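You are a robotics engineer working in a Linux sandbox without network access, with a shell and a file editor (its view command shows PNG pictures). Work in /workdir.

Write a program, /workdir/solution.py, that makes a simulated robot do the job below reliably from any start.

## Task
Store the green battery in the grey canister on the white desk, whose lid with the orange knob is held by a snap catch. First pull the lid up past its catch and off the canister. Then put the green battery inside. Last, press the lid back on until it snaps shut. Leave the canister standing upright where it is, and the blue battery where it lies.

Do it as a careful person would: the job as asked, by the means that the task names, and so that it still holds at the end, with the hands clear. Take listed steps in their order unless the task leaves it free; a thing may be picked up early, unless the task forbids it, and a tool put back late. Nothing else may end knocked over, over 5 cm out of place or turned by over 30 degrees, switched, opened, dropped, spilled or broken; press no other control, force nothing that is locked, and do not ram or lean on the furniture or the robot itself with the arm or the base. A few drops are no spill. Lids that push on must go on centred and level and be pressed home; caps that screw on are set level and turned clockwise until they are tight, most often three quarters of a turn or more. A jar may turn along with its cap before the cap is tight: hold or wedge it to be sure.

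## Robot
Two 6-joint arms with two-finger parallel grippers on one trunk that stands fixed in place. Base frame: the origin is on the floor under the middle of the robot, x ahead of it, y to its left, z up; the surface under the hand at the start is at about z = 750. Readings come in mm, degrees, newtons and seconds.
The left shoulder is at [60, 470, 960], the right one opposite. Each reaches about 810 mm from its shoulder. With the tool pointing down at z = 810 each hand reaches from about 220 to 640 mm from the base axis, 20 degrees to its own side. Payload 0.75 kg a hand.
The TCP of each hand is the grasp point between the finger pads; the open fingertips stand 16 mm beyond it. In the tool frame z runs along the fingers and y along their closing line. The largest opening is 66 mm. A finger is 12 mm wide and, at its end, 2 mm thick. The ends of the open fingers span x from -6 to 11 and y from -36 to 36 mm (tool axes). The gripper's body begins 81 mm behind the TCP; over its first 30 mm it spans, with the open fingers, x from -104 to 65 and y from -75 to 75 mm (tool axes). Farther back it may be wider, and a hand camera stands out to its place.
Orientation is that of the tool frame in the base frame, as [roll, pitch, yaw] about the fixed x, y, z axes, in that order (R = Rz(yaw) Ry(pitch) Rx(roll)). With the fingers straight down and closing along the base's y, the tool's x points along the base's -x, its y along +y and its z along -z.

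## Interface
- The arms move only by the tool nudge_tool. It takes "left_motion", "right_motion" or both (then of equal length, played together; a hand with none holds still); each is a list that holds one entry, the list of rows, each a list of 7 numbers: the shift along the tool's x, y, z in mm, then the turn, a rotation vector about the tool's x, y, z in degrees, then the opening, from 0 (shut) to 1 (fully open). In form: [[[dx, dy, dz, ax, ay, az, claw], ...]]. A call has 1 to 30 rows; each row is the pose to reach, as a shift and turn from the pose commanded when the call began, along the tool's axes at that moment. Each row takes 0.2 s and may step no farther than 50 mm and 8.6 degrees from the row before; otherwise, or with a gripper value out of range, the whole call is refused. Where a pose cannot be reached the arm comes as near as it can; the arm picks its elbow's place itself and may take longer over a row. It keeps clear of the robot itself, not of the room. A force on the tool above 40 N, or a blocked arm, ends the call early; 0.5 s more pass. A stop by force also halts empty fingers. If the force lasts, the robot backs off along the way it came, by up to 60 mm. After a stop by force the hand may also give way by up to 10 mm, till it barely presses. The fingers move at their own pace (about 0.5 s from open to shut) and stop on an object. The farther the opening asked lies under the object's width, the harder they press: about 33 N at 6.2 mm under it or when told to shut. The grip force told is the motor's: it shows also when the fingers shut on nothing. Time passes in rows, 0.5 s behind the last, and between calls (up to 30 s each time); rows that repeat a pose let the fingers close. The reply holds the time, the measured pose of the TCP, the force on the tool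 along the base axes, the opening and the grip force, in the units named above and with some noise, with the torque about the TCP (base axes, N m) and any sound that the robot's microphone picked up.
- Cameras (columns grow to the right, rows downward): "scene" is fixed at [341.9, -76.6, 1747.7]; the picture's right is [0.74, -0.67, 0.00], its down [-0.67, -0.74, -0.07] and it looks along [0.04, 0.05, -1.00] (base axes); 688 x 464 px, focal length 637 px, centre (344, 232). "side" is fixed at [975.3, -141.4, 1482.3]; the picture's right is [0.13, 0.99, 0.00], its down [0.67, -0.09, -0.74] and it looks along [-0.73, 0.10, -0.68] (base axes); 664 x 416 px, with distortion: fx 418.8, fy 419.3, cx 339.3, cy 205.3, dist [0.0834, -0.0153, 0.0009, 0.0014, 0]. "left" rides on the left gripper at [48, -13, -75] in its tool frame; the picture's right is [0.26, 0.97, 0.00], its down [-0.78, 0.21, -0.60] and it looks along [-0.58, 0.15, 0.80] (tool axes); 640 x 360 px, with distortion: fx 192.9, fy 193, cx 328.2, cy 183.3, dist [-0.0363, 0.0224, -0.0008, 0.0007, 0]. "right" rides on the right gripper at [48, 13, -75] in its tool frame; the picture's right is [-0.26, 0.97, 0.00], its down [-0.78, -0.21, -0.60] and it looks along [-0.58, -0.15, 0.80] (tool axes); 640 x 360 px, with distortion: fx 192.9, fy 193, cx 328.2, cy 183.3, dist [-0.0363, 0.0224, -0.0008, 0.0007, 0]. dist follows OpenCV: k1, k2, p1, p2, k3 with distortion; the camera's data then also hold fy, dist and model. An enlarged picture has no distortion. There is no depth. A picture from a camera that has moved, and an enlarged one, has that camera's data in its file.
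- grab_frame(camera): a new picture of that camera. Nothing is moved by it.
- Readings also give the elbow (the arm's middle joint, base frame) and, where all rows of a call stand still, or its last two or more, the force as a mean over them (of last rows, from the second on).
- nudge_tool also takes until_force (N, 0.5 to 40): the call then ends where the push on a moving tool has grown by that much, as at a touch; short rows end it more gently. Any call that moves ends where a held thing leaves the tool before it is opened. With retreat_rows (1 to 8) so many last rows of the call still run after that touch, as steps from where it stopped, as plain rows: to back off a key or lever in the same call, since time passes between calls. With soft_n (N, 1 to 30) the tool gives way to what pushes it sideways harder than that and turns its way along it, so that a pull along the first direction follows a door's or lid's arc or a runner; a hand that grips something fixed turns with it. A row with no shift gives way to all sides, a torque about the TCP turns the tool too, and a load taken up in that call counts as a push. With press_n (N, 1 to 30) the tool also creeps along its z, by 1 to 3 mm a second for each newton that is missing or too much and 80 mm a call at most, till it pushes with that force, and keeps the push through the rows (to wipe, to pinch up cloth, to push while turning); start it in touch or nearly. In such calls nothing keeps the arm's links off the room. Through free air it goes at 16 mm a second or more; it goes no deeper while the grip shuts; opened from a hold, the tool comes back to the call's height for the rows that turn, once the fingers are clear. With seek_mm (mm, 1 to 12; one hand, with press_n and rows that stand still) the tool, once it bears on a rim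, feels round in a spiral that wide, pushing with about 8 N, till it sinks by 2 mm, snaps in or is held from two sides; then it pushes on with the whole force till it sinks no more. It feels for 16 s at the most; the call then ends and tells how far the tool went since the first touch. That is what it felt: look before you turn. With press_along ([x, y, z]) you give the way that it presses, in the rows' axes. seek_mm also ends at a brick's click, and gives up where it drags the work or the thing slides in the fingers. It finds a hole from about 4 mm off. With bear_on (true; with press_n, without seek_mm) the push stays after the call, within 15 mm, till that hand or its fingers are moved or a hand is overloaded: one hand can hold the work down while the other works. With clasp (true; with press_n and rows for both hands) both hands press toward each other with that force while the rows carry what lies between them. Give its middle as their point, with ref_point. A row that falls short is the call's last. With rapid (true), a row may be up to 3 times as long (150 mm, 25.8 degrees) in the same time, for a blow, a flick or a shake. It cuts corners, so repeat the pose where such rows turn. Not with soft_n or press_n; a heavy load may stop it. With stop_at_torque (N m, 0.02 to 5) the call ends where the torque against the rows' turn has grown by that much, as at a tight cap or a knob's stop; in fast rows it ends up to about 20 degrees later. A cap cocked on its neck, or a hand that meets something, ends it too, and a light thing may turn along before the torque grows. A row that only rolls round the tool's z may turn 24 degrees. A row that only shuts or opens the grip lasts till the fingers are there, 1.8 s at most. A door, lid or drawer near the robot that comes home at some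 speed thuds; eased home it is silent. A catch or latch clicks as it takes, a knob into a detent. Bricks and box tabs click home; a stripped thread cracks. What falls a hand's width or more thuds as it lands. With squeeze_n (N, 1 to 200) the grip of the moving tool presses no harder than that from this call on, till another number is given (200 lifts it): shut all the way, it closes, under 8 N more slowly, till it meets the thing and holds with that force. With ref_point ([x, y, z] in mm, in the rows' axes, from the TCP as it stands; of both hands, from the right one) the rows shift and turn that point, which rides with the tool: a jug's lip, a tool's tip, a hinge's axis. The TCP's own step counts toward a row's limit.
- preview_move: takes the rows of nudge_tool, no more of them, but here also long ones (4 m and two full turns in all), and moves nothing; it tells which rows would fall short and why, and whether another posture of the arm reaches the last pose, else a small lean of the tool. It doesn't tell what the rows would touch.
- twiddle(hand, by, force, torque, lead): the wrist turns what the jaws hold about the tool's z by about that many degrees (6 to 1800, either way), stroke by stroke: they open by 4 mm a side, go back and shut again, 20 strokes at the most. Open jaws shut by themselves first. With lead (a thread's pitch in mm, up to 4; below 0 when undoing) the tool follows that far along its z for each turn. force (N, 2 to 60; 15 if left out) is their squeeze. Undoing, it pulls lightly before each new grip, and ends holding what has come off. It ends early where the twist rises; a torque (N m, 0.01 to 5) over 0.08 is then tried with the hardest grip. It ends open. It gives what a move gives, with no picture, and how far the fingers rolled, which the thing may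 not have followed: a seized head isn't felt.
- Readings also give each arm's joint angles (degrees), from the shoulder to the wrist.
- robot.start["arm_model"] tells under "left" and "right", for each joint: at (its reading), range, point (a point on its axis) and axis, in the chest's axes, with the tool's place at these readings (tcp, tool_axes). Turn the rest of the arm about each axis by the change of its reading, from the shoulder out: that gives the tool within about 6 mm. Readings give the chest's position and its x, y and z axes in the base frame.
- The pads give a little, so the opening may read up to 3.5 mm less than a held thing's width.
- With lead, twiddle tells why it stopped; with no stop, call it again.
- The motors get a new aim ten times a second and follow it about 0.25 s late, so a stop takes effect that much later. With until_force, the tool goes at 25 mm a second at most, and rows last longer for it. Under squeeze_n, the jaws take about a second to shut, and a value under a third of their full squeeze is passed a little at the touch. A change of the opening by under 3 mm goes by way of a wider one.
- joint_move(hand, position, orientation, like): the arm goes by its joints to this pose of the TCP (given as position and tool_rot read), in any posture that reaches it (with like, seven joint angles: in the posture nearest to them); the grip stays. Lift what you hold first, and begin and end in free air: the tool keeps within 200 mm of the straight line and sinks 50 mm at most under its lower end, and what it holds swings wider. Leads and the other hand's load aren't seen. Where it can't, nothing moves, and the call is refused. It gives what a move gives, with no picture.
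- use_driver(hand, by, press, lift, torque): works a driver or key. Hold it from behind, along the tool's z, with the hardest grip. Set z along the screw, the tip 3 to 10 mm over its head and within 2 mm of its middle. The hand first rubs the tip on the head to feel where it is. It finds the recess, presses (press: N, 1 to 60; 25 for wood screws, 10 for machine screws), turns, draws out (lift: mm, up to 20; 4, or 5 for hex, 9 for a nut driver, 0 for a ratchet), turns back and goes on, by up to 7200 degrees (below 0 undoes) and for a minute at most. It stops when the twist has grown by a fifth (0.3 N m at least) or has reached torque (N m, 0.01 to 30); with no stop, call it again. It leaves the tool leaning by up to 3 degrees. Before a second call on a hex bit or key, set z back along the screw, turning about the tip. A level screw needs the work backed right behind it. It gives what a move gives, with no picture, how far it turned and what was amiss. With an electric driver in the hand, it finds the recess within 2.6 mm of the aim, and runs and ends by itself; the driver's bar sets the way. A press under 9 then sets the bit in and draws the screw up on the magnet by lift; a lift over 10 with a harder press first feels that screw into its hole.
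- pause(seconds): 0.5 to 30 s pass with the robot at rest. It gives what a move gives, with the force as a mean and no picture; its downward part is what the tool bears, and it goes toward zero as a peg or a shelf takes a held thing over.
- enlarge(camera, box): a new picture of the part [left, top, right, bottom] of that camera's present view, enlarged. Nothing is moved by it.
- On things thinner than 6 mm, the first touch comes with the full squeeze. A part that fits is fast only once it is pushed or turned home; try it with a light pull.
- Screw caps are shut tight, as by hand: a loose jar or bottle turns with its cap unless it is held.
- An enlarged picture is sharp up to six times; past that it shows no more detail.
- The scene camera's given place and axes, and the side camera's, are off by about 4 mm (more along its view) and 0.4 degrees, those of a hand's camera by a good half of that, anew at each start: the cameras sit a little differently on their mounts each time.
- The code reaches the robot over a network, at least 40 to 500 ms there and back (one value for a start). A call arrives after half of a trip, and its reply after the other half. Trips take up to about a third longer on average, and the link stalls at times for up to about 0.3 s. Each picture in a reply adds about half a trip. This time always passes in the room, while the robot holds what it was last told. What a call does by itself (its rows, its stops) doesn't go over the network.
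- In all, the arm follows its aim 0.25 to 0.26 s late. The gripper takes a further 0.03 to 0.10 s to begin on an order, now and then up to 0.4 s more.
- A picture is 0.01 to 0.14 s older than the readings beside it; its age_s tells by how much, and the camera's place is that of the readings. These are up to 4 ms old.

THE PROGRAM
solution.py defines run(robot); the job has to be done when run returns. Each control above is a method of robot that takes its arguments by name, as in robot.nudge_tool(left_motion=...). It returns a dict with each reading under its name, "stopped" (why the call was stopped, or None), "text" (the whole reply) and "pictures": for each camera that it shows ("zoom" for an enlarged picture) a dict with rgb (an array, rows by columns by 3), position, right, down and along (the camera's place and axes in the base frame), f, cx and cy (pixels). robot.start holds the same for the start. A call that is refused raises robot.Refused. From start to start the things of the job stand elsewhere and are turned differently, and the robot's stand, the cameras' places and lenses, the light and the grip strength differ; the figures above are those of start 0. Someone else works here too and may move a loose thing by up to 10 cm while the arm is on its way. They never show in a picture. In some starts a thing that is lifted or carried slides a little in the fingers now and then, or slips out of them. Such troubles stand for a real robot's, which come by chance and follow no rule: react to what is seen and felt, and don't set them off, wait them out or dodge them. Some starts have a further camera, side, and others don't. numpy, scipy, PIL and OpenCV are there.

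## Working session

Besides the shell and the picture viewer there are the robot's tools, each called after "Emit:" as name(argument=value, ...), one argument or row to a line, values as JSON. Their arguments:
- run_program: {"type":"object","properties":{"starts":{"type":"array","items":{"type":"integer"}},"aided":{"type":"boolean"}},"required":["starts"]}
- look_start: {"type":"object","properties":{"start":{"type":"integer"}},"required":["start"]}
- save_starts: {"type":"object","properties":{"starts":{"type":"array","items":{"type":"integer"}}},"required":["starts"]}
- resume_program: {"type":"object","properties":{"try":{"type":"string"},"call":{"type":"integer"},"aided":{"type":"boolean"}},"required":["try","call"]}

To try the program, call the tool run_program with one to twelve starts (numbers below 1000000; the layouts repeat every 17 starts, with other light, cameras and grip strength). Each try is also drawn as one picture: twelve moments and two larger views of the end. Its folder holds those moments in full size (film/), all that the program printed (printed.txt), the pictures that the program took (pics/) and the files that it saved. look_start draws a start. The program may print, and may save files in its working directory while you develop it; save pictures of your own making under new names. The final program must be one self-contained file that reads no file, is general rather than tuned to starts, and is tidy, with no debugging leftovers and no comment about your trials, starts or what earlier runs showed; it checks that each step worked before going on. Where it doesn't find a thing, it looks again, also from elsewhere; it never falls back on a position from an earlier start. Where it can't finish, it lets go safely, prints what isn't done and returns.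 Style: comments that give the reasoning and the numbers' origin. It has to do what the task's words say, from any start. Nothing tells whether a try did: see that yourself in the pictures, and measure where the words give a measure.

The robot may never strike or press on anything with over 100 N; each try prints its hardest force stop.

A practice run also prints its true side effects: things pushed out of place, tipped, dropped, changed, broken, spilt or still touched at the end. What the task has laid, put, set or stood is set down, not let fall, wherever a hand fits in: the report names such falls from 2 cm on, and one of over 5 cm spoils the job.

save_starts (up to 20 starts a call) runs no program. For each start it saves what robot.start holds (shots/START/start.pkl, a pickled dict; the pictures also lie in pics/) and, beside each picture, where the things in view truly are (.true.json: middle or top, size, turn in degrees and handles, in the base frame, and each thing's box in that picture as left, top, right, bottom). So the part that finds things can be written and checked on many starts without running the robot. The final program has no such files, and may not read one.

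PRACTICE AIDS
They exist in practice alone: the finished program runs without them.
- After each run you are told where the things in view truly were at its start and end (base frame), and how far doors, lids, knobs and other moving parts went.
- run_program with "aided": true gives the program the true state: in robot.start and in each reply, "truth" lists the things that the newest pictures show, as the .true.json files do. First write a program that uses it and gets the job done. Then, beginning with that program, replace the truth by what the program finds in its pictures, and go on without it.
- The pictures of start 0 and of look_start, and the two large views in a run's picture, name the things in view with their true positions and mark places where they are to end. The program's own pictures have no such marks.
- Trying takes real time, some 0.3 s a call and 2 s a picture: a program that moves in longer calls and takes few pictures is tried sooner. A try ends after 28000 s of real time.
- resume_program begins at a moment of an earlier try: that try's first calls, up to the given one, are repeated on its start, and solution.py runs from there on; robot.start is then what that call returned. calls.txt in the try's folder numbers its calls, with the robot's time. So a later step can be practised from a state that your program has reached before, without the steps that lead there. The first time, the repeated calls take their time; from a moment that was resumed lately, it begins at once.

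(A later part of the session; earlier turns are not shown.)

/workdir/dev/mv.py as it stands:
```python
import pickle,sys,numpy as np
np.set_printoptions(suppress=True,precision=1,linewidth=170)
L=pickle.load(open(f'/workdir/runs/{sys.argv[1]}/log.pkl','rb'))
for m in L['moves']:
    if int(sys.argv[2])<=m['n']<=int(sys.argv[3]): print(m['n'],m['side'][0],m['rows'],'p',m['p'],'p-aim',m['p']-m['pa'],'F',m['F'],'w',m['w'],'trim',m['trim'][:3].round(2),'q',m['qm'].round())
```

```bash
cd /workdir; t(){ echo "== $1"; awk -v a=$2 -v b=$3 '{n=substr($1,2)+0; if (n>=a&&n<=b) print}' runs/052_start$1/trace.txt | awk '/fit dish/{split($0,x,"share "); s=x[2]+0; if($1!=k){if(k)print l; k=$1; m=-1} if(s>m){m=s;l=$0}; next} {if(k){print l;k=""} print} END{if(k)print l}' | grep -v "fit rim\|fit fingers" | sed -E "s/(share [0-9.]*).*/\1/" | cut -c1-150; }; python3 dev/mv.py 052_start810014 153 176; t 810003 222 228; t 810007 58 64; t 810010 66 76; t 810003 343 353; python3 dev/mv.py 052_start810003 338 352; for r in 810003 810006; do grep -o "lid \[[^|]*" runs/052_start$r/trace.txt | tail -2; done
```

```text
153 r 9 p [ 385.5 -193.   998.2] p-aim [-1.1 -0.9 -4.1] F [-0.4 -0.6 -9.6] w 39.7 trim [-0.1  0.   0.2] q [37. 16. 81.  7. 86. -4.]
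154 r 19 p [ 136.2 -258.7 1097.2] p-aim [-0.7 -0.   3.3] F [ 5.8 10.9  6.1] w 65.8 trim [0. 0. 0.] q [ 70. -25. 108.  -0.  97.   0.]
159 r 21 p [ 330.2 -114.5  939.7] p-aim [0.5 0.5 0.7] F [-6.9 -7.8  1.5] w 65.8 trim [0. 0. 0.] q [50. 20. 86.  6. 75. -4.]
163 r 1 p [ 327.1 -110.   939.5] p-aim [-0.9 -0.2 -0.8] F [-10.2 -13.7  -3.9] w 65.8 trim [0. 0. 0.] q [51. 21. 84.  6. 76. -4.]
165 r 18 p [ 397.1 -210.1  844.5] p-aim [1.9 0.7 0.5] F [1.8 1.4 6.2] w 65.8 trim [0. 0. 0.] q [35. 24. 99.  7. 57. -7.]
169 r 4 p [ 397.8 -202.7  816.4] p-aim [-0.4 -0.9 -1.4] F [-13.  -10.3   3.6] w 43.8 trim [0. 0. 0.] q [36. 29. 97.  6. 57. -6.]
171 r 5 p [ 403.3 -197.9  813. ] p-aim [ 7.1  5.1 15.9] F [ 6.7  1.8 24.1] w 43.8 trim [0. 0. 0.] q [36. 30. 97.  7. 54. -7.]
173 r 1 p [ 403.6 -197.1  812.9] p-aim [0.  0.1 0.1] F [-4.2 -3.3 -1.8] w 43.8 trim [0. 0. 0.] q [36. 29. 98.  7. 53. -7.]
174 r 10 p [ 402.5 -197.9  853.7] p-aim [-1.1 -0.8 -4.2] F [-1.7 -1.3 -9. ] w 43.8 trim [0. 0. 0.] q [36. 25. 95.  7. 60. -6.]
175 r 24 p [ 136.6 -259.  1095.9] p-aim [-0.3 -0.3  2. ] F [ 6.1 10.5  6.1] w 65.8 trim [0. 0. 0.] q [ 70. -25. 108.  -0.  97.   0.]
== 810003
#223 t314 fit dish p [ 594.  -230.9  790.4] d [-0.6 -0.8  0.1] axis [-18.9 -20.9 -49.9] share 0.77
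#226 settle True rounds 2 [-1.3 -1.2  2. ] -> [ 0.7 -0.2 -0.7] [ 0.4 -0.7  0.1] q [ 28.  46.  71.   5.  48. -18.]
#227 grip right (0,) -> 1.5
#228 t321 >> free_hands
== 810007
#61 t97 fit dish p [ 291.7 -303.   802.2] d [3.2 2.7 8.7] axis [ 26.4  22.8 -45.5] share 0.74
#64 t101 fit dish p [ 297.2 -304.4  801.5] d [-4.4 -1.9 -3.9] axis [ 25.7  23.3 -45.6] share 0.91
#64 t101 >> close_in right
#64 t101 >> free_hands
== 810010
#66 t101 fit dish p [ 424.1 -212.5  784.1] d [-3.  -3.8 -3.4] axis [ -8.6  -2.9 -56.6] share 0.68
#68 settle True rounds 1 [ 1.8  1.3 -0.3] -> [-1.4  0.2 -1.1] [-0.1  0.4  0. ] q [26. 41. 83.  7. 68. -7.]
#69 grip right (0,) -> 0.0
#76 t127 fit lid p [ 481.6   72.1 1048.4] d [ 3.6 12.1 10.4] axis [-11.6  54.7  12.6] share 0.24
#76 t127 fit lid p [ 481.6   72.1 1048.4] d [ 3.6 12.1 10.4] axis [-11.6  54.7  12.6] share 0.24
#76 t127 >> free_hands
== 810003
#346 t513 fit lid p [384.3 -63.7 869. ] d [-0.4  0.5 -0.1] axis [ 0.3 -0.3 57.3] share 0.85
#346 t513 << seat_lid None [384.3 -63.7 880. ]
#348 grip left (36,) -> 35.7
#349 nudge_tool {'heard': 'snap'}
#352 t522 << press_lid True
#353 t522 fit lid p [384.3 -65.2 869.2] d [-0.1 -1.4  0.5] axis [ 0.3 -0.4 57.3] share 0.86
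338 l 7 p [371.5 -42.4 924.5] p-aim [-1.4  2.9 -2.1] F [-7.9 15.7  0. ] w 19.9 trim [-0.1  0.   0.3] q [-59.  29.  84.   3.  28.  -3.]
339 l 1 p [373.5 -45.5 926.4] p-aim [ 0.6 -0.2 -0.2] F [-5.4  9.1  2. ] w 19.9 trim [-0.1  0.   0.3] q [-59.  29.  84.   3.  27.  -2.]
340 l 9 p [379.1 -55.  925.9] p-aim [-0.6  1.4 -0.7] F [-10.9  18.3  -0.7] w 19.9 trim [-0.1  0.   0.3] q [-59.  31.  80.   3.  29.  -2.]
341 l 5 p [380.4 -59.1 920.7] p-aim [-1.1  0.3 -0.3] F [-11.   16.9  -1.3] w 19.9 trim [-0.1  0.   0.3] q [-59.  34.  75.   2.  35.  -1.]
342 l 4 p [382.8 -61.6 917.5] p-aim [-0.5  0.9 -0.2] F [-11.2  19.6  -2.1] w 19.9 trim [-0.1  0.   0.3] q [-59.  36.  69.   2.  42.  -1.]
343 l 3 p [383.3 -61.8 914.9] p-aim [-0.1  0.7  0.9] F [-8.1 15.4 -1.2] w 19.9 trim [-0.1  0.   0.3] q [-59.  38.  67.   1.  45.  -1.]
344 l 3 p [383.3 -61.9 913.3] p-aim [ 0.5 -0.3  3.3] F [-8.8 15.   2.7] w 19.9 trim [-0.1  0.   0.3] q [-59.  38.  67.   1.  45.  -1.]
345 l 2 p [383.6 -62.6 913. ] p-aim [ 0.8 -1.   6. ] F [-0.4  0.3  7.5] w 19.9 trim [-0.1  0.   0.3] q [-59.  38.  67.   2.  45.  -1.]
347 l 1 p [383.9 -63.1 912.8] p-aim [ 0.3 -0.5 -0.2] F [ 0.9 -2.3  4.8] w 19.9 trim [-0.1  0.   0.3] q [-59.  38.  67.   1.  44.  -1.]
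348 l 2 p [384.5 -63.2 913.2] p-aim [ 0.9 -0.6  0.2] F [-3.8  7.  -2.3] w 35.7 trim [-0.1  0.   0.3] q [-59.  38.  67.   2.  45.  -1.]
349 l 3 p [385.7 -65.4 912.6] p-aim [ 2.3 -3.   5.9] F [  9.6 -13.8  10.1] w 35.9 trim [-0.1  0.   0.3] q [-59.  38.  68.   2.  42.  -1.]
350 l 2 p [385.9 -65.7 912.5] p-aim [ 2.5 -3.3  9.8] F [  8.1 -12.6  13. ] w 35.9 trim [-0.1  0.   0.3] q [-59.  37.  68.   2.  41.  -1.]
351 l 2 p [386.3 -66.4 912.6] p-aim [ 2.9 -4.  13.9] F [ 7.1 -9.  14.6] w 35.9 trim [-0.1  0.   0.3] q [-59.  37.  68.   2.  41.  -2.]
352 l 11 p [383.9 -62.8 945.9] p-aim [ 0.5 -0.4 -6.8] F [-0.1  0.3 -8.9] w 35.9 trim [-0.1  0.   0.3] q [-59.  36.  63.   2.  50.  -1.]
lid [384, -66, 894] t2 y-86
lid [383, -66, 894] t0 y-86
lid [351, -77, 894] t2 y160
lid [349, -80, 894] t0 y162
```

```bash
cd /workdir && ls && ls dev && wc -l src/*.py && ls runs/052_start810014 && ls runs/052_start810014/* | head -80
```

```text
__pycache__
dev
pics
runs
shots
solution.py
src
src_old1
src_v1
src_v2
src_v3
src_v4
start0
view
build.sh
desks.py
deskviews.pkl
e1.py
e2.py
e3.py
e4.py
e5.py
ed.py
final_v4.py
grips.py
hist.py
lib0.py
mont.py
mv.py
p1.py
p10.py
p11.py
p12.py
p2.py
p3.py
p4.py
p5.py
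p6.py
p7.py
p8.py
p9.py
plot.py
refit.py
rooms.py
t1.py
t10.py
t11.py
t12.py
t13.py
t14.py
t15.py
t16.py
t17.py
t18.py
t19.py
t2.py
t20.py
t21.py
t22.py
t23.py
t24.py
t25.py
t26.py
t27.py
t28.py
t29.py
t3.py
t30.py
t31.py
t32.py
t33.py
t34.py
t35.py
t36.py
t4.py
t5.py
t6.py
t7.py
t8.py
t9.py
tr.sh
vis0.py
wrap.py
x1.py
x_drop.py
x_hold.py
x_hook.py
x_mount.py
x_moved.py
x_nocut.py
x_noside.py
x_park.py
x_slip.py
x_slip2.py
x_tumble.py
  130 src/0_head.py
  381 src/1_vision.py
  296 src/2_arm.py
  327 src/3_plan.py
  516 src/4_job.py
 1650 total
calls.txt
desk.png
film
film.png
fit_006_01_lid.jpg
fit_012_02_fin.jpg
fit_014_03_lid.jpg
fit_016_04_lid.jpg
fit_022_05_lid.jpg
fit_025_06_lid.jpg
fit_027_07_lid.jpg
fit_028_08_rim.jpg
fit_028_09_rim.jpg
fit_030_10_lid.jpg
fit_032_11_lid.jpg
fit_047_12_lid.jpg
fit_047_13_lid.jpg
fit_048_14_rim.jpg
fit_048_15_rim.jpg
fit_049_16_rim.jpg
fit_049_17_rim.jpg
fit_053_18_fin.jpg
fit_055_19_cel.jpg
fit_055_20_cel.jpg
fit_055_21_cel.jpg
fit_055_22_cel.jpg
fit_055_23_cel.jpg
fit_055_24_cel.jpg
fit_055_25_cel.jpg
fit_057_26_cel.jpg
fit_057_27_cel.jpg
fit_057_28_cel.jpg
fit_057_29_cel.jpg
fit_057_30_cel.jpg
fit_057_31_cel.jpg
fit_057_32_cel.jpg
fit_065_33_cel.jpg
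fit_065_34_cel.jpg
fit_086_35_lid.jpg
fit_086_36_lid.jpg
fit_087_37_rim.jpg
fit_087_38_rim.jpg
fit_088_39_rim.jpg
fit_088_40_rim.jpg
fit_092_41_fin.jpg
fit_094_42_cel.jpg
fit_094_43_cel.jpg
fit_094_44_cel.jpg
fit_094_45_cel.jpg
fit_094_46_cel.jpg
fit_094_47_cel.jpg
fit_094_48_cel.jpg
fit_096_49_cel.jpg
fit_096_50_cel.jpg
fit_096_51_cel.jpg
fit_096_52_cel.jpg
fit_096_53_cel.jpg
fit_096_54_cel.jpg
fit_096_55_cel.jpg
fit_105_56_cel.jpg
fit_105_57_cel.jpg
fit_107_58_rim.jpg
fit_107_59_rim.jpg
fit_108_60_rim.jpg
fit_108_61_rim.jpg
fit_109_62_rim.jpg
fit_109_63_rim.jpg
fit_111_64_rim.jpg
fit_111_65_rim.jpg
fit_113_66_rim.jpg
fit_113_67_rim.jpg
fit_122_68_lid.jpg
fit_122_69_lid.jpg
fit_123_70_rim.jpg
fit_123_71_rim.jpg
fit_124_72_rim.jpg
fit_124_73_rim.jpg
fit_126_74_rim.jpg
fit_126_75_rim.jpg
fit_127_76_rim.jpg
fit_127_77_rim.jpg
fit_128_78_rim.jpg
fit_128_79_rim.jpg
fit_130_80_rim.jpg
fit_130_81_rim.jpg
fit_132_82_fin.jpg
fit_134_83_lid.jpg
fit_136_84_lid.jpg
fit_140_85_lid.jpg
fit_143_86_lid.jpg
fit_145_87_lid.jpg
fit_146_88_rim.jpg
fit_146_89_rim.jpg
fit_148_90_lid.jpg
fit_150_91_lid.jpg
fit_156_92_lid.jpg
fit_156_93_lid.jpg
fit_157_94_rim.jpg
fit_157_95_rim.jpg
fit_158_96_rim.jpg
fit_158_97_rim.jpg
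fit_160_98_rim.jpg
fit_160_99_rim.jpg
fit_161_100_rim.jpg
fit_161_101_rim.jpg
fit_162_102_rim.jpg
fit_162_103_rim.jpg
fit_164_104_rim.jpg
fit_164_105_rim.jpg
fit_166_106_fin.jpg
fit_168_107_lid.jpg
fit_170_108_lid.jpg
fit_177_109_lid.jpg
fit_177_110_lid.jpg
fit_178_111_rim.jpg
fit_178_112_rim.jpg
fit_179_113_rim.jpg
fit_179_114_rim.jpg
fit_181_115_rim.jpg
fit_181_116_rim.jpg
fit_182_117_rim.jpg
fit_182_118_rim.jpg
fit_183_119_rim.jpg
fit_183_120_rim.jpg
fit_185_121_rim.jpg
fit_185_122_rim.jpg
fit_187_123_fin.jpg
fit_189_124_lid.jpg
fit_191_125_lid.jpg
fit_199_126_lid.jpg
fit_199_127_lid.jpg
fit_200_128_rim.jpg
fit_200_129_rim.jpg
fit_201_130_rim.jpg
fit_201_131_rim.jpg
fit_203_132_rim.jpg
fit_203_133_rim.jpg
fit_204_134_rim.jpg
fit_204_135_rim.jpg
fit_205_136_rim.jpg
fit_205_137_rim.jpg
fit_207_138_rim.jpg
fit_207_139_rim.jpg
fit_209_140_fin.jpg
fit_211_141_lid.jpg
fit_213_142_lid.jpg
fit_220_143_lid.jpg
fit_220_144_lid.jpg
fit_221_145_rim.jpg
fit_221_146_rim.jpg
fit_222_147_rim.jpg
fit_222_148_rim.jpg
fit_224_149_rim.jpg
fit_224_150_rim.jpg
fit_225_151_rim.jpg
fit_225_152_rim.jpg
fit_226_153_rim.jpg
fit_226_154_rim.jpg
fit_228_155_rim.jpg
fit_228_156_rim.jpg
fit_230_157_fin.jpg
fit_232_158_lid.jpg
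fit_234_159_lid.jpg
fit_241_160_lid.jpg
fit_241_161_lid.jpg
fit_242_162_rim.jpg
fit_242_163_rim.jpg
fit_243_164_rim.jpg
fit_243_165_rim.jpg
fit_245_166_rim.jpg
fit_245_167_rim.jpg
fit_246_168_rim.jpg
fit_246_169_rim.jpg
fit_247_170_rim.jpg
fit_247_171_rim.jpg
fit_249_172_rim.jpg
fit_249_173_rim.jpg
fit_251_174_fin.jpg
fit_253_175_lid.jpg
fit_255_176_lid.jpg
fit_263_177_lid.jpg
fit_263_178_lid.jpg
fit_264_179_rim.jpg
fit_264_180_rim.jpg
fit_265_181_rim.jpg
fit_265_182_rim.jpg
fit_267_183_rim.jpg
fit_267_184_rim.jpg
fit_268_185_rim.jpg
fit_268_186_rim.jpg
fit_269_187_rim.jpg
fit_269_188_rim.jpg
fit_271_189_rim.jpg
fit_271_190_rim.jpg
fit_273_191_fin.jpg
fit_275_192_lid.jpg
fit_277_193_lid.jpg
fit_285_194_lid.jpg
fit_285_195_lid.jpg
fit_286_196_rim.jpg
fit_286_197_rim.jpg
fit_287_198_rim.jpg
fit_287_199_rim.jpg
fit_289_200_rim.jpg
fit_289_201_rim.jpg
fit_290_202_rim.jpg
fit_290_203_rim.jpg
fit_291_204_rim.jpg
fit_291_205_rim.jpg
fit_293_206_rim.jpg
fit_293_207_rim.jpg
fit_295_208_fin.jpg
fit_297_209_lid.jpg
fit_299_210_lid.jpg
log.pkl
pics
printed.txt
solution.py
trace.txt
runs/052_start810014/calls.txt
runs/052_start810014/desk.png
runs/052_start810014/film.png
runs/052_start810014/fit_006_01_lid.jpg
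runs/052_start810014/fit_012_02_fin.jpg
runs/052_start810014/fit_014_03_lid.jpg
runs/052_start810014/fit_016_04_lid.jpg
runs/052_start810014/fit_022_05_lid.jpg
runs/052_start810014/fit_025_06_lid.jpg
runs/052_start810014/fit_027_07_lid.jpg
runs/052_start810014/fit_028_08_rim.jpg
runs/052_start810014/fit_028_09_rim.jpg
runs/052_start810014/fit_030_10_lid.jpg
runs/052_start810014/fit_032_11_lid.jpg
runs/052_start810014/fit_047_12_lid.jpg
runs/052_start810014/fit_047_13_lid.jpg
runs/052_start810014/fit_048_14_rim.jpg
runs/052_start810014/fit_048_15_rim.jpg
runs/052_start810014/fit_049_16_rim.jpg
runs/052_start810014/fit_049_17_rim.jpg
runs/052_start810014/fit_053_18_fin.jpg
runs/052_start810014/fit_055_19_cel.jpg
runs/052_start810014/fit_055_20_cel.jpg
runs/052_start810014/fit_055_21_cel.jpg
runs/052_start810014/fit_055_22_cel.jpg
runs/052_start810014/fit_055_23_cel.jpg
runs/052_start810014/fit_055_24_cel.jpg
runs/052_start810014/fit_055_25_cel.jpg
runs/052_start810014/fit_057_26_cel.jpg
runs/052_start810014/fit_057_27_cel.jpg
runs/052_start810014/fit_057_28_cel.jpg
runs/052_start810014/fit_057_29_cel.jpg
runs/052_start810014/fit_057_30_cel.jpg
runs/052_start810014/fit_057_31_cel.jpg
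runs/052_start810014/fit_057_32_cel.jpg
runs/052_start810014/fit_065_33_cel.jpg
runs/052_start810014/fit_065_34_cel.jpg
runs/052_start810014/fit_086_35_lid.jpg
runs/052_start810014/fit_086_36_lid.jpg
runs/052_start810014/fit_087_37_rim.jpg
runs/052_start810014/fit_087_38_rim.jpg
runs/052_start810014/fit_088_39_rim.jpg
runs/052_start810014/fit_088_40_rim.jpg
runs/052_start810014/fit_092_41_fin.jpg
runs/052_start810014/fit_094_42_cel.jpg
runs/052_start810014/fit_094_43_cel.jpg
runs/052_start810014/fit_094_44_cel.jpg
runs/052_start810014/fit_094_45_cel.jpg
runs/052_start810014/fit_094_46_cel.jpg
runs/052_start810014/fit_094_47_cel.jpg
runs/052_start810014/fit_094_48_cel.jpg
runs/052_start810014/fit_096_49_cel.jpg
runs/052_start810014/fit_096_50_cel.jpg
runs/052_start810014/fit_096_51_cel.jpg
runs/052_start810014/fit_096_52_cel.jpg
runs/052_start810014/fit_096_53_cel.jpg
runs/052_start810014/fit_096_54_cel.jpg
runs/052_start810014/fit_096_55_cel.jpg
runs/052_start810014/fit_105_56_cel.jpg
runs/052_start810014/fit_105_57_cel.jpg
runs/052_start810014/fit_107_58_rim.jpg
runs/052_start810014/fit_107_59_rim.jpg
runs/052_start810014/fit_108_60_rim.jpg
runs/052_start810014/fit_108_61_rim.jpg
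runs/052_start810014/fit_109_62_rim.jpg
runs/052_start810014/fit_109_63_rim.jpg
runs/052_start810014/fit_111_64_rim.jpg
runs/052_start810014/fit_111_65_rim.jpg
runs/052_start810014/fit_113_66_rim.jpg
runs/052_start810014/fit_113_67_rim.jpg
runs/052_start810014/fit_122_68_lid.jpg
runs/052_start810014/fit_122_69_lid.jpg
runs/052_start810014/fit_123_70_rim.jpg
runs/052_start810014/fit_123_71_rim.jpg
runs/052_start810014/fit_124_72_rim.jpg
runs/052_start810014/fit_124_73_rim.jpg
runs/052_start810014/fit_126_74_rim.jpg
runs/052_start810014/fit_126_75_rim.jpg
runs/052_start810014/fit_127_76_rim.jpg
runs/052_start810014/fit_127_77_rim.jpg
```

```bash
cd /workdir && cat src/0_head.py src/2_arm.py
```

```text
"""Store the green battery in the grey canister and snap its lid back on.

The scene camera says roughly where things are.  The arms' readings are off by
millimetres and degrees, so every grip and every placing is aimed with the
hand's own camera, by fitting the outline of a known shape to its picture.
Lengths are in mm, angles in degrees, forces in N.
"""
import contextlib
import itertools

import cv2
import numpy as np
from scipy import ndimage
from scipy.signal import fftconvolve
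from scipy.spatial.transform import Rotation

# Sizes of the things, measured in enlarged pictures.
DESK_Z = 750.0
CAN_RADIUS, CAN_HEIGHT = 53.0, 135.0
RIM_RADIUS = 52.0                 # the sharp edge that the mouth shows
RIM_Z, FLOOR_Z = DESK_Z + CAN_HEIGHT, DESK_Z + 4.0
LID_RADIUS, LID_HEIGHT = 56.0, 44.0
SKIRT = 11.3                      # a shut lid's lower edge lies this far under the rim
KNOB_Z = 36.5                     # widest part of the knob, over the lid's lower edge
LID_PROFILE = [(54.6, 0.3), (54.5, 14.8), (54.0, 16.5), (52.5, 18.1), (50.1, 19.5), (42.1, 21.4)]
KNOB_PROFILE = [(9.1, 33.4), (10.2, 34.8), (10.7, 36.4), (10.5, 38.3), (9.9, 40.2), (9.1, 41.6), (7.7, 42.5)]
DISH_RADIUS, DISH_DEPTH = 54.3, 14.0   # the lid's hollow side (an overturned lid is a "dish" in the code)
DISH_Z = DESK_Z + 42.0            # the middle of its edge
CELL_RADIUS, CELL_LENGTH = 7.0, 49.2   # an AA battery ("cell" in the code), without its button
CELL_Z = DESK_Z + CELL_RADIUS
SLEEVE = (-23.4, 14.6)            # its coloured part, from its middle; the rest is a silver cap

# The gripper in the tool frame, from its data sheet and its outline in pictures.
OPEN = 66.0
TIP_Z = 16.0
TIP_X = (-1.3, 8.1)               # the straight end of a finger

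UP = np.array([0.0, 0.0, 1.0])
FINGERS_DOWN = np.diag([-1.0, 1.0, -1.0])


class Trouble(Exception):
    """A step did not work; the job looks again and retries."""


# ---------------------------------------------------------------- geometry

def turn(vector):
    return Rotation.from_rotvec(np.asarray(vector, float), degrees=True).as_matrix()


def turn_vector(matrix):
    return Rotation.from_matrix(matrix).as_rotvec(degrees=True)


def about_y(angle):
    c, s = np.cos(np.radians(angle)), np.sin(np.radians(angle))
    return np.array([[c, 0, s], [0, 1, 0], [-s, 0, c]])


def about_z(angle):
    c, s = np.cos(np.radians(angle)), np.sin(np.radians(angle))
    return np.array([[c, -s, 0], [s, c, 0], [0, 0, 1]])


def length(vector):
    return np.linalg.norm(vector, axis=-1)


def unit(vector):
    return vector / np.maximum(length(vector), 1e-9)[..., None]


def heading(vector):
    return float(np.degrees(np.arctan2(vector[1], vector[0])))


def wrap(angle):
    return (angle + 180.0) % 360.0 - 180.0


def angle_between(a, b):
    return float(np.degrees(np.arctan2(length(np.cross(a, b)), np.dot(a, b))))


def swing(a, b):
    """The smallest rotation that takes direction a to direction b."""
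    return turn(unit(np.cross(a, b)) * angle_between(a, b))


def at_height(point, z):
    return np.array([point[0], point[1], z])


def leaning(yaw, lean):
    """Tool axes with the fingers leaning from straight down toward `yaw`, hand camera trailing."""
    return about_z(yaw) @ about_y(-lean) @ FINGERS_DOWN


class Pose:
    """A place p and axes R (columns)."""

    def __init__(self, p, R=np.eye(3)):
        self.p, self.R = np.array(p, float), np.array(R, float)

    def __matmul__(self, other):
        return Pose(self.apply(other.p), self.R @ other.R)

    def apply(self, points):
        return np.asarray(points, float) @ self.R.T + self.p

    def inverse(self):
        return Pose(-self.R.T @ self.p, self.R.T)

    def shifted(self, vector):
        return Pose(self.p + vector, self.R)

    def backed(self, distance):
        return self.shifted(-self.axis * distance)

    @property
    def axis(self):
        return self.R[:, 2]


def pose_with(point, place, R):
    """The tool pose of axes R that has the tool's `point` at `place`."""
    return Pose(place - R @ point, R)


# ---------------------------------------------------------------- the arms

class Arm:
    """One arm: its kinematics, its commanded pose and its camera.

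    Joints are (base, shoulder, elbow, forearm roll, wrist pitch, wrist roll),
    signed as the right arm reads them.  Poses handed in and out are the tool's
    true ones as far as known: `skew` turns the axes as read into the true axes.
    """

    # A joint stays stuck until its command leads it by about this much, and
    # shoulder and elbow hang lower by about so many degrees a metre of lever;
    # both from comparing commands with readings in free air.
    FRICTION = np.array([0.08, 0.95, 0.25, 0.12, 0.2, 0.12])
    SAG = np.array([2.6, 1.4])
    LID_BALLS = [(point, 13) for point in lathe([(45, 11)], 12)]          # they cover a held thing
    CELL_BALLS = [(UP * z, 10) for z in (-17, 0, 17)]

    def __init__(self, robot, side, sounds):
        self.robot, self.side, self.sounds = robot, side, sounds
        model = robot.start["arm_model"][side]
        joints = np.array(model["point"])
        self.shoulder = joints[1] + np.round(robot.start["chest position"])
        self.upper, self.fore = length(joints[3] - joints[1]), length(joints[5] - joints[3])
        self.hand = length(model["tcp"] - joints[5])
        upper = joints[3] - joints[1]
        outward = unit((joints[5] - joints[1]) * [1, 1, 0])
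        self.kink = heading([upper[2], upper @ outward]) - model["at"][1]   # the upper arm is cranked
        self.limits = np.delete(model["range"], 2, axis=0).T      # the third of the seven joints is fixed
        mirror = -1 if side == "left" else 1
        self.signs = np.array([mirror, 1, 1, mirror, 1, mirror])
        self.rest = self.signs * [70.0, -25, 108, 0, 97, 0]     # folded over the robot, out of the cameras' way

        self.skew = np.eye(3)
        self.read(robot.start)
        self.claw = self.opening / OPEN
        self.camera = Camera(robot, side)
        self.mount = self.reading.inverse() @ camera_pose(self.camera.first)
        self.mount_error, self.mount_share = np.zeros(3), 0.5
        self.cargo, self.held = None, None    # what the fingers hold, and its pose in the tool frame
        self.command = self.reading           # rows count from the commanded pose, which no reading tells
        self.aim = self.joints
        self.lead, self.trim = np.zeros(6), np.zeros(6)
        self.resting = self.balls(self.rest)

    # Kinematics

    def links(self, q):
        """Elbow, wrist and tool pose, as they would be read at joints q."""
        base = about_z(q[0])
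        elbow = self.shoulder + base @ about_y(q[1] + self.kink)[:, 2] * self.upper
        forearm = base @ about_y(q[1] + q[2])
        wrist = elbow + forearm[:, 2] * self.fore
        R = forearm @ about_z(q[3]) @ about_y(q[4]) @ about_z(q[5])
        return elbow, wrist, Pose(wrist + R[:, 2] * self.hand, R)

    def pose_at(self, q):
        return self.links(q)[2] @ Pose(np.zeros(3), self.skew)

    def postures(self, read):
        """Both sets of joints, elbow up, at which the tool reads as this pose."""
        wrist = read.p - read.axis * self.hand - self.shoulder
        cosine = (wrist @ wrist - self.upper ** 2 - self.fore ** 2) / (2 * self.upper * self.fore)
        bend = np.arccos(np.clip(cosine, -1, 1))
        rise = heading([self.upper + self.fore * np.cos(bend), self.fore * np.sin(bend)])
        arm = [heading(wrist), angle_between(UP, wrist) - rise - self.kink, np.degrees(bend) + self.kink]
        rest = (about_z(arm[0]) @ about_y(arm[1] + arm[2])).T @ read.R
        roll, pitch, twist = heading(rest[:, 2]), angle_between(UP, rest[:, 2]), heading([-rest[2, 0], rest[2, 1]])
        return [np.r_[arm, roll, pitch, twist], np.r_[arm, wrap(roll + 180), -pitch, wrap(twist + 180)]]

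    def solve(self, pose, near=(0, 0, 0, 0, 80, 0)):
        """Joints for a true pose, with the wrist as nearly as may be as in `near`.

        The readings are truest with the wrist bent down, hence the default.
        """
        return min(self.postures(Pose(pose.p, pose.R @ self.skew.T)),
                   key=lambda q: length((q - near)[3:] * [1, 1, 0.3]))

    def slack(self, pose):
        """How much farther the arm could stretch at this pose."""
        return self.upper + self.fore - length(pose.p - pose.R @ self.skew[2] * self.hand - self.shoulder)

    def least_lean(self, place, slack):
        """How far the fingers must lean outward to get to `place` with that much reach to spare."""
        leans = (lean for lean in range(0, 42, 2) if self.slack(Pose(place, self.outward(place, lean))) > slack)
        return next(leans, 42)

    def outward(self, place, lean=0.0):
        return leaning(heading(place - self.shoulder), lean)

    def allows(self, q, spare=5.0):
        """Plans keep `spare` degrees off the joints' ends, for corrections and for feeling down."""
        return bool(np.all((q >= self.limits[0] + spare) & (q <= self.limits[1] - spare)))

    def balls(self, q, opening=None):
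        """Balls (x, y, z, radius) that cover forearm, gripper and load at joints q."""
        elbow, wrist, read = self.links(q)
        half = (opening or self.claw * OPEN or self.opening) / 2
        tool = [(3, side * (half + 1 + 0.27 * back), TIP_Z - back, 4 + 0.37 * back)
                for side in (-1, 1) for back in (6, 20, 38, 60)]
        tool += [(3, y, -86, 23) for y in (-60, -30, 0, 30, 60)]          # finger rail
        tool += [(51, self.mount.p[1], -79, 14), (-78, 0, -125, 36)]      # the two camera housings
        tool += [(0, 0, z, 38) for z in (-125, -165, -200)]               # motor and wrist
        if self.cargo:
            load = self.CELL_BALLS if self.cargo == "battery" else self.LID_BALLS
            tool += [(*self.held.apply(point), radius) for point, radius in load]
        tool = np.array(tool, float)
        tool[:, :3] = Pose(read.p, read.R @ self.skew).apply(tool[:, :3])
        return np.vstack([tool, np.c_[np.linspace(elbow, wrist, 8), np.full(8, 36)]])

    # Readings

    def read(self, reply):
        axes = Rotation.from_euler("xyz", reply[self.side + "_tool_rot"], degrees=True).as_matrix()
        self.reading = Pose(reply[self.side + "_position"], axes)
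        # The pose is told more finely than the joint angles, which only pick the posture.
        told = np.delete(reply[self.side + "_joint angles"], 2) * self.signs
        self.joints = min(self.postures(self.reading), key=lambda q: length(wrap(q - told)))
        self.opening = reply[self.side + "_grip_width"]
        self.force = np.array(reply[self.side + "_wrist_force"])
        if reply.get("heard"):
            self.sounds.append(str(reply["heard"]))

    @property
    def pose(self):
        return Pose(self.reading.p, self.reading.R @ self.skew)

    # Moving

    def drive(self, q):
        """The pose to command so that the joints come to rest at q."""
        # The lead swings over to the new side within a quarter of its own width.
        self.lead = np.clip(self.lead + 4 * (q - self.aim), -self.FRICTION, self.FRICTION)
        self.aim = q
        elbow, wrist, tool = self.links(q)
        weight = (wrist + tool.p) / 2
        outward = about_z(q[0])[:, 0]
        sag = self.SAG * [(weight - self.shoulder) @ outward, (weight - elbow) @ outward] / 1000
        return self.links(q + self.lead + self.trim - np.r_[0, sag, 0, 0, 0])[2]

    def resync(self):
        """Command the present pose outright, so that the commanded pose is known and nothing is pressed."""
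        self.aim, self.lead, self.trim = self.joints, np.zeros(6), np.zeros(6)
        self.command = self.drive(self.joints)
        try:
            self.read(self.robot.joint_move(
                hand=self.side, position=self.command.p.tolist(),
                orientation=Rotation.from_matrix(self.command.R).as_euler("xyz", degrees=True).tolist(),
                like=np.insert(self.joints * self.signs, 2, 0).tolist()))
        except self.robot.Refused:
            pass      # the arm rests near its command anyhow, and `settle` takes up the rest

    def send(self, commands):
        """Play commanded poses, one a row, with rows put in where a step would be too long."""
        poses = []
        for before, after in zip([self.command] + commands, commands):
            shift, spin = after.p - before.p, turn_vector(after.R @ before.R.T)
            count = int(max(length(shift) / 48, length(spin) / 8.3)) + 1
            poses += [Pose(before.p + shift * t, turn(spin * t) @ before.R) for t in np.arange(1, count + 1) / count]
        for first in range(0, len(poses), 30):
            batch = poses[first:first + 30]
            steps = [self.command.inverse() @ pose for pose in batch]
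            rows = [[*step.p.tolist(), *turn_vector(step.R).tolist(), float(self.claw)] for step in steps]
            reply = self.robot.nudge_tool(**{self.side + "_motion": [rows]})
            self.command = batch[-1]
            self.read(reply)
            fault = reply["stopped"] or next((reply[key] for key in reply if "out of reach" in key), None)
            # Knob and battery hold the fingers at least 12 mm apart; the lid's thin edge does not.
            if self.cargo and ("left the tool" in str(fault) if self.cargo == "lid's edge" else self.opening < 6):
                fault, self.cargo = f"the {self.cargo} slipped out of the fingers", None
            if fault:
                self.resync()
                raise Trouble(f"the {self.side} arm's move ended early: {fault}")

    def sweep(self, stations):
        """Go through these joint sets in free air, starting and ending gently."""
        stations = np.array([self.aim, *stations])
        # At most about 30 mm or 6 degrees a row, as each joint carries the tool.
        effort = np.r_[0, np.cumsum(np.abs(np.diff(stations, axis=0) / [3, 3, 4, 8, 6, 8]).max(1) + 1e-6)]
        count = int(1.3 * effort[-1]) + 2
        eased = effort[-1] * (1 - np.cos(np.pi * np.arange(1, count + 1) / count)) / 2
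        self.trim = np.zeros(6)
        self.send([self.drive(np.array([np.interp(t, effort, joint) for joint in stations.T])) for t in eased])

    def slide(self, goal, step=8.0):
        """Go to `goal` in a straight line, `step` mm a row."""
        if self.slack(goal) < 1 or not self.allows(self.solve(goal, self.aim), 1.5):
            raise Trouble(f"the {self.side} arm does not reach {np.round(goal.p)}")
        start = self.pose_at(self.aim)
        shift, spin = goal.p - start.p, turn_vector(goal.R @ start.R.T)
        count = int(max(length(shift) / step, length(spin) / 3)) + 1
        self.send([self.drive(self.solve(Pose(start.p + shift * t, turn(spin * t) @ start.R), self.aim))
                   for t in np.arange(1, count + 1) / count])

    def settle(self, goal, point, within, rounds=6):
        """Trim the command until the tool's `point` reads `within` (sideways, up) mm of where `goal` has it."""
        def error(q):
            pose = self.pose_at(q)
            return np.r_[goal.apply(point) - pose.apply(point), turn_vector(goal.R @ pose.R.T)]

        for left in range(rounds, -1, -1):
            miss = error(self.joints)
            if length(miss[:2]) < within[0] and abs(miss[2]) < within[1] and length(miss[3:5]) < 1.2:
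                return True
            if not left or length(miss[:3]) > 25:     # so far off, something is in the way
                return False
            slope = np.column_stack([(miss - error(self.joints + 0.01 * e)) / 0.01 for e in np.eye(6)])
            change = np.linalg.solve(slope.T @ slope + 0.1 * np.eye(6), slope.T @ miss)
            if abs(change[1]) < 0.5:                  # too little for the sticky shoulder: the others make up for it
                slope[:, 1] = 0
                change = np.linalg.solve(slope.T @ slope + 0.1 * np.eye(6), slope.T @ miss)
            self.trim += 0.8 * change
            self.lead = np.clip(self.lead + change, -self.FRICTION, self.FRICTION)
            self.send([self.drive(self.aim)])

    def ease_off(self):
        """Aim at where the joints are; their lead stays, so the tool stops pressing but does not pull."""
        self.aim = self.joints
        self.send([self.drive(self.joints)])

    def grip(self, opening):
        """Set the fingers; the rows that stand still outlast their delay and travel."""
        self.claw = opening / OPEN
        self.send([self.command] * 2)

    def take(self, cargo, pose, widths):
        """Shut the fingers on the thing at `pose` and check by their opening that it is there."""
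        self.grip(0)
        if not widths[0] < self.opening < widths[1]:
            raise Trouble(f"the fingers shut to {self.opening} mm, not on the {cargo}")
        self.cargo, self.held = cargo, self.pose.inverse() @ pose

    def release(self, opening):
        self.cargo = None
        self.grip(opening)

    def touch_down(self, goal, point, margin):
        """Lower the tool until the desk bears it, which is expected within `margin` of `goal`, and ease off.

        A stretched arm gives way by a millimetre a newton, so there the touch shows
        as the tool staying behind; a folded arm is stiff, and there it shows as force.
        The shoulder may stick for up to 7 mm, so an early touch needs more to be believed.
        """
        self.slide(goal.shifted(UP * margin), 5)
        friction = self.force[2]
        self.settle(goal.shifted(UP * margin), point, (1.5, 1.2), 3)
        for height in np.arange(margin - 5, -margin - 10, -2.5):
            self.slide(goal.shifted(UP * height), 3)
            above = self.pose.p[2] - goal.p[2]
            if above - height > np.interp(above, (0, 4), (3, 9)) or self.force[2] - friction > 7:
                self.resync()
                return
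        raise Trouble(f"the {self.side} hand feels no desk at {np.round(goal.p)}")

    def set_down(self, goal, opening):
        """Let the desk take the cargo over, let go, and tell where it lies."""
        self.touch_down(goal, self.held.p, 15)
        self.release(opening)
        return self.pose @ self.held

    # The hand's camera

    def look(self, points=None):
        """A picture, enlarged round these points, with the camera's true place and the fingers left out."""
        picture = self.camera.shoot(points, self.pose @ self.mount)
        view = View(picture, self.pose @ self.mount.shifted(self.mount_error))
        for side in (-1, 1):
            wedge = [finger_section(side, self.opening, back, margin) for back, margin in ((-1, 1), (42, 1.5), (58, 9))]
            view.hide(self.pose.apply(np.vstack(wedge[:2])))
            view.hide(self.pose.apply(np.vstack(wedge[1:])))
        return view

    def calibrate(self):
        """Find how the camera sits on its mount from the fingers, when they are wide open.

        They show best against the white desk, so the clearest view so far counts.
        """
        if self.claw < 1:
            return
        corners = np.vstack([finger_section(side, OPEN, back, 4) for side in (-1, 1) for back in (-6, 25)])
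        picture = self.camera.shoot(corners, self.mount)
        fingers, share = fit_outline(View(picture, self.mount), fingers_outline, Pose(np.zeros(3)), 4.0, 0.001)
        if share > self.mount_share:
            self.mount_error, self.mount_share = -fingers.p, share

    def level(self, seen, axis):
        """A thing whose true axis is known shows the hand's own tilt; correct the hand and the thing."""
        pose = self.pose
        back = swing(seen.axis, axis)
        skew = self.reading.R.T @ back @ pose.R
        if length(turn_vector(skew)) > 15:            # the data sheet says mostly 2 to 6
            raise Trouble(f"the thing under the {self.side} hand does not lie level")
        self.skew = skew
        return Pose(pose.p + back @ (seen.p - pose.p), swing(UP, axis))
```

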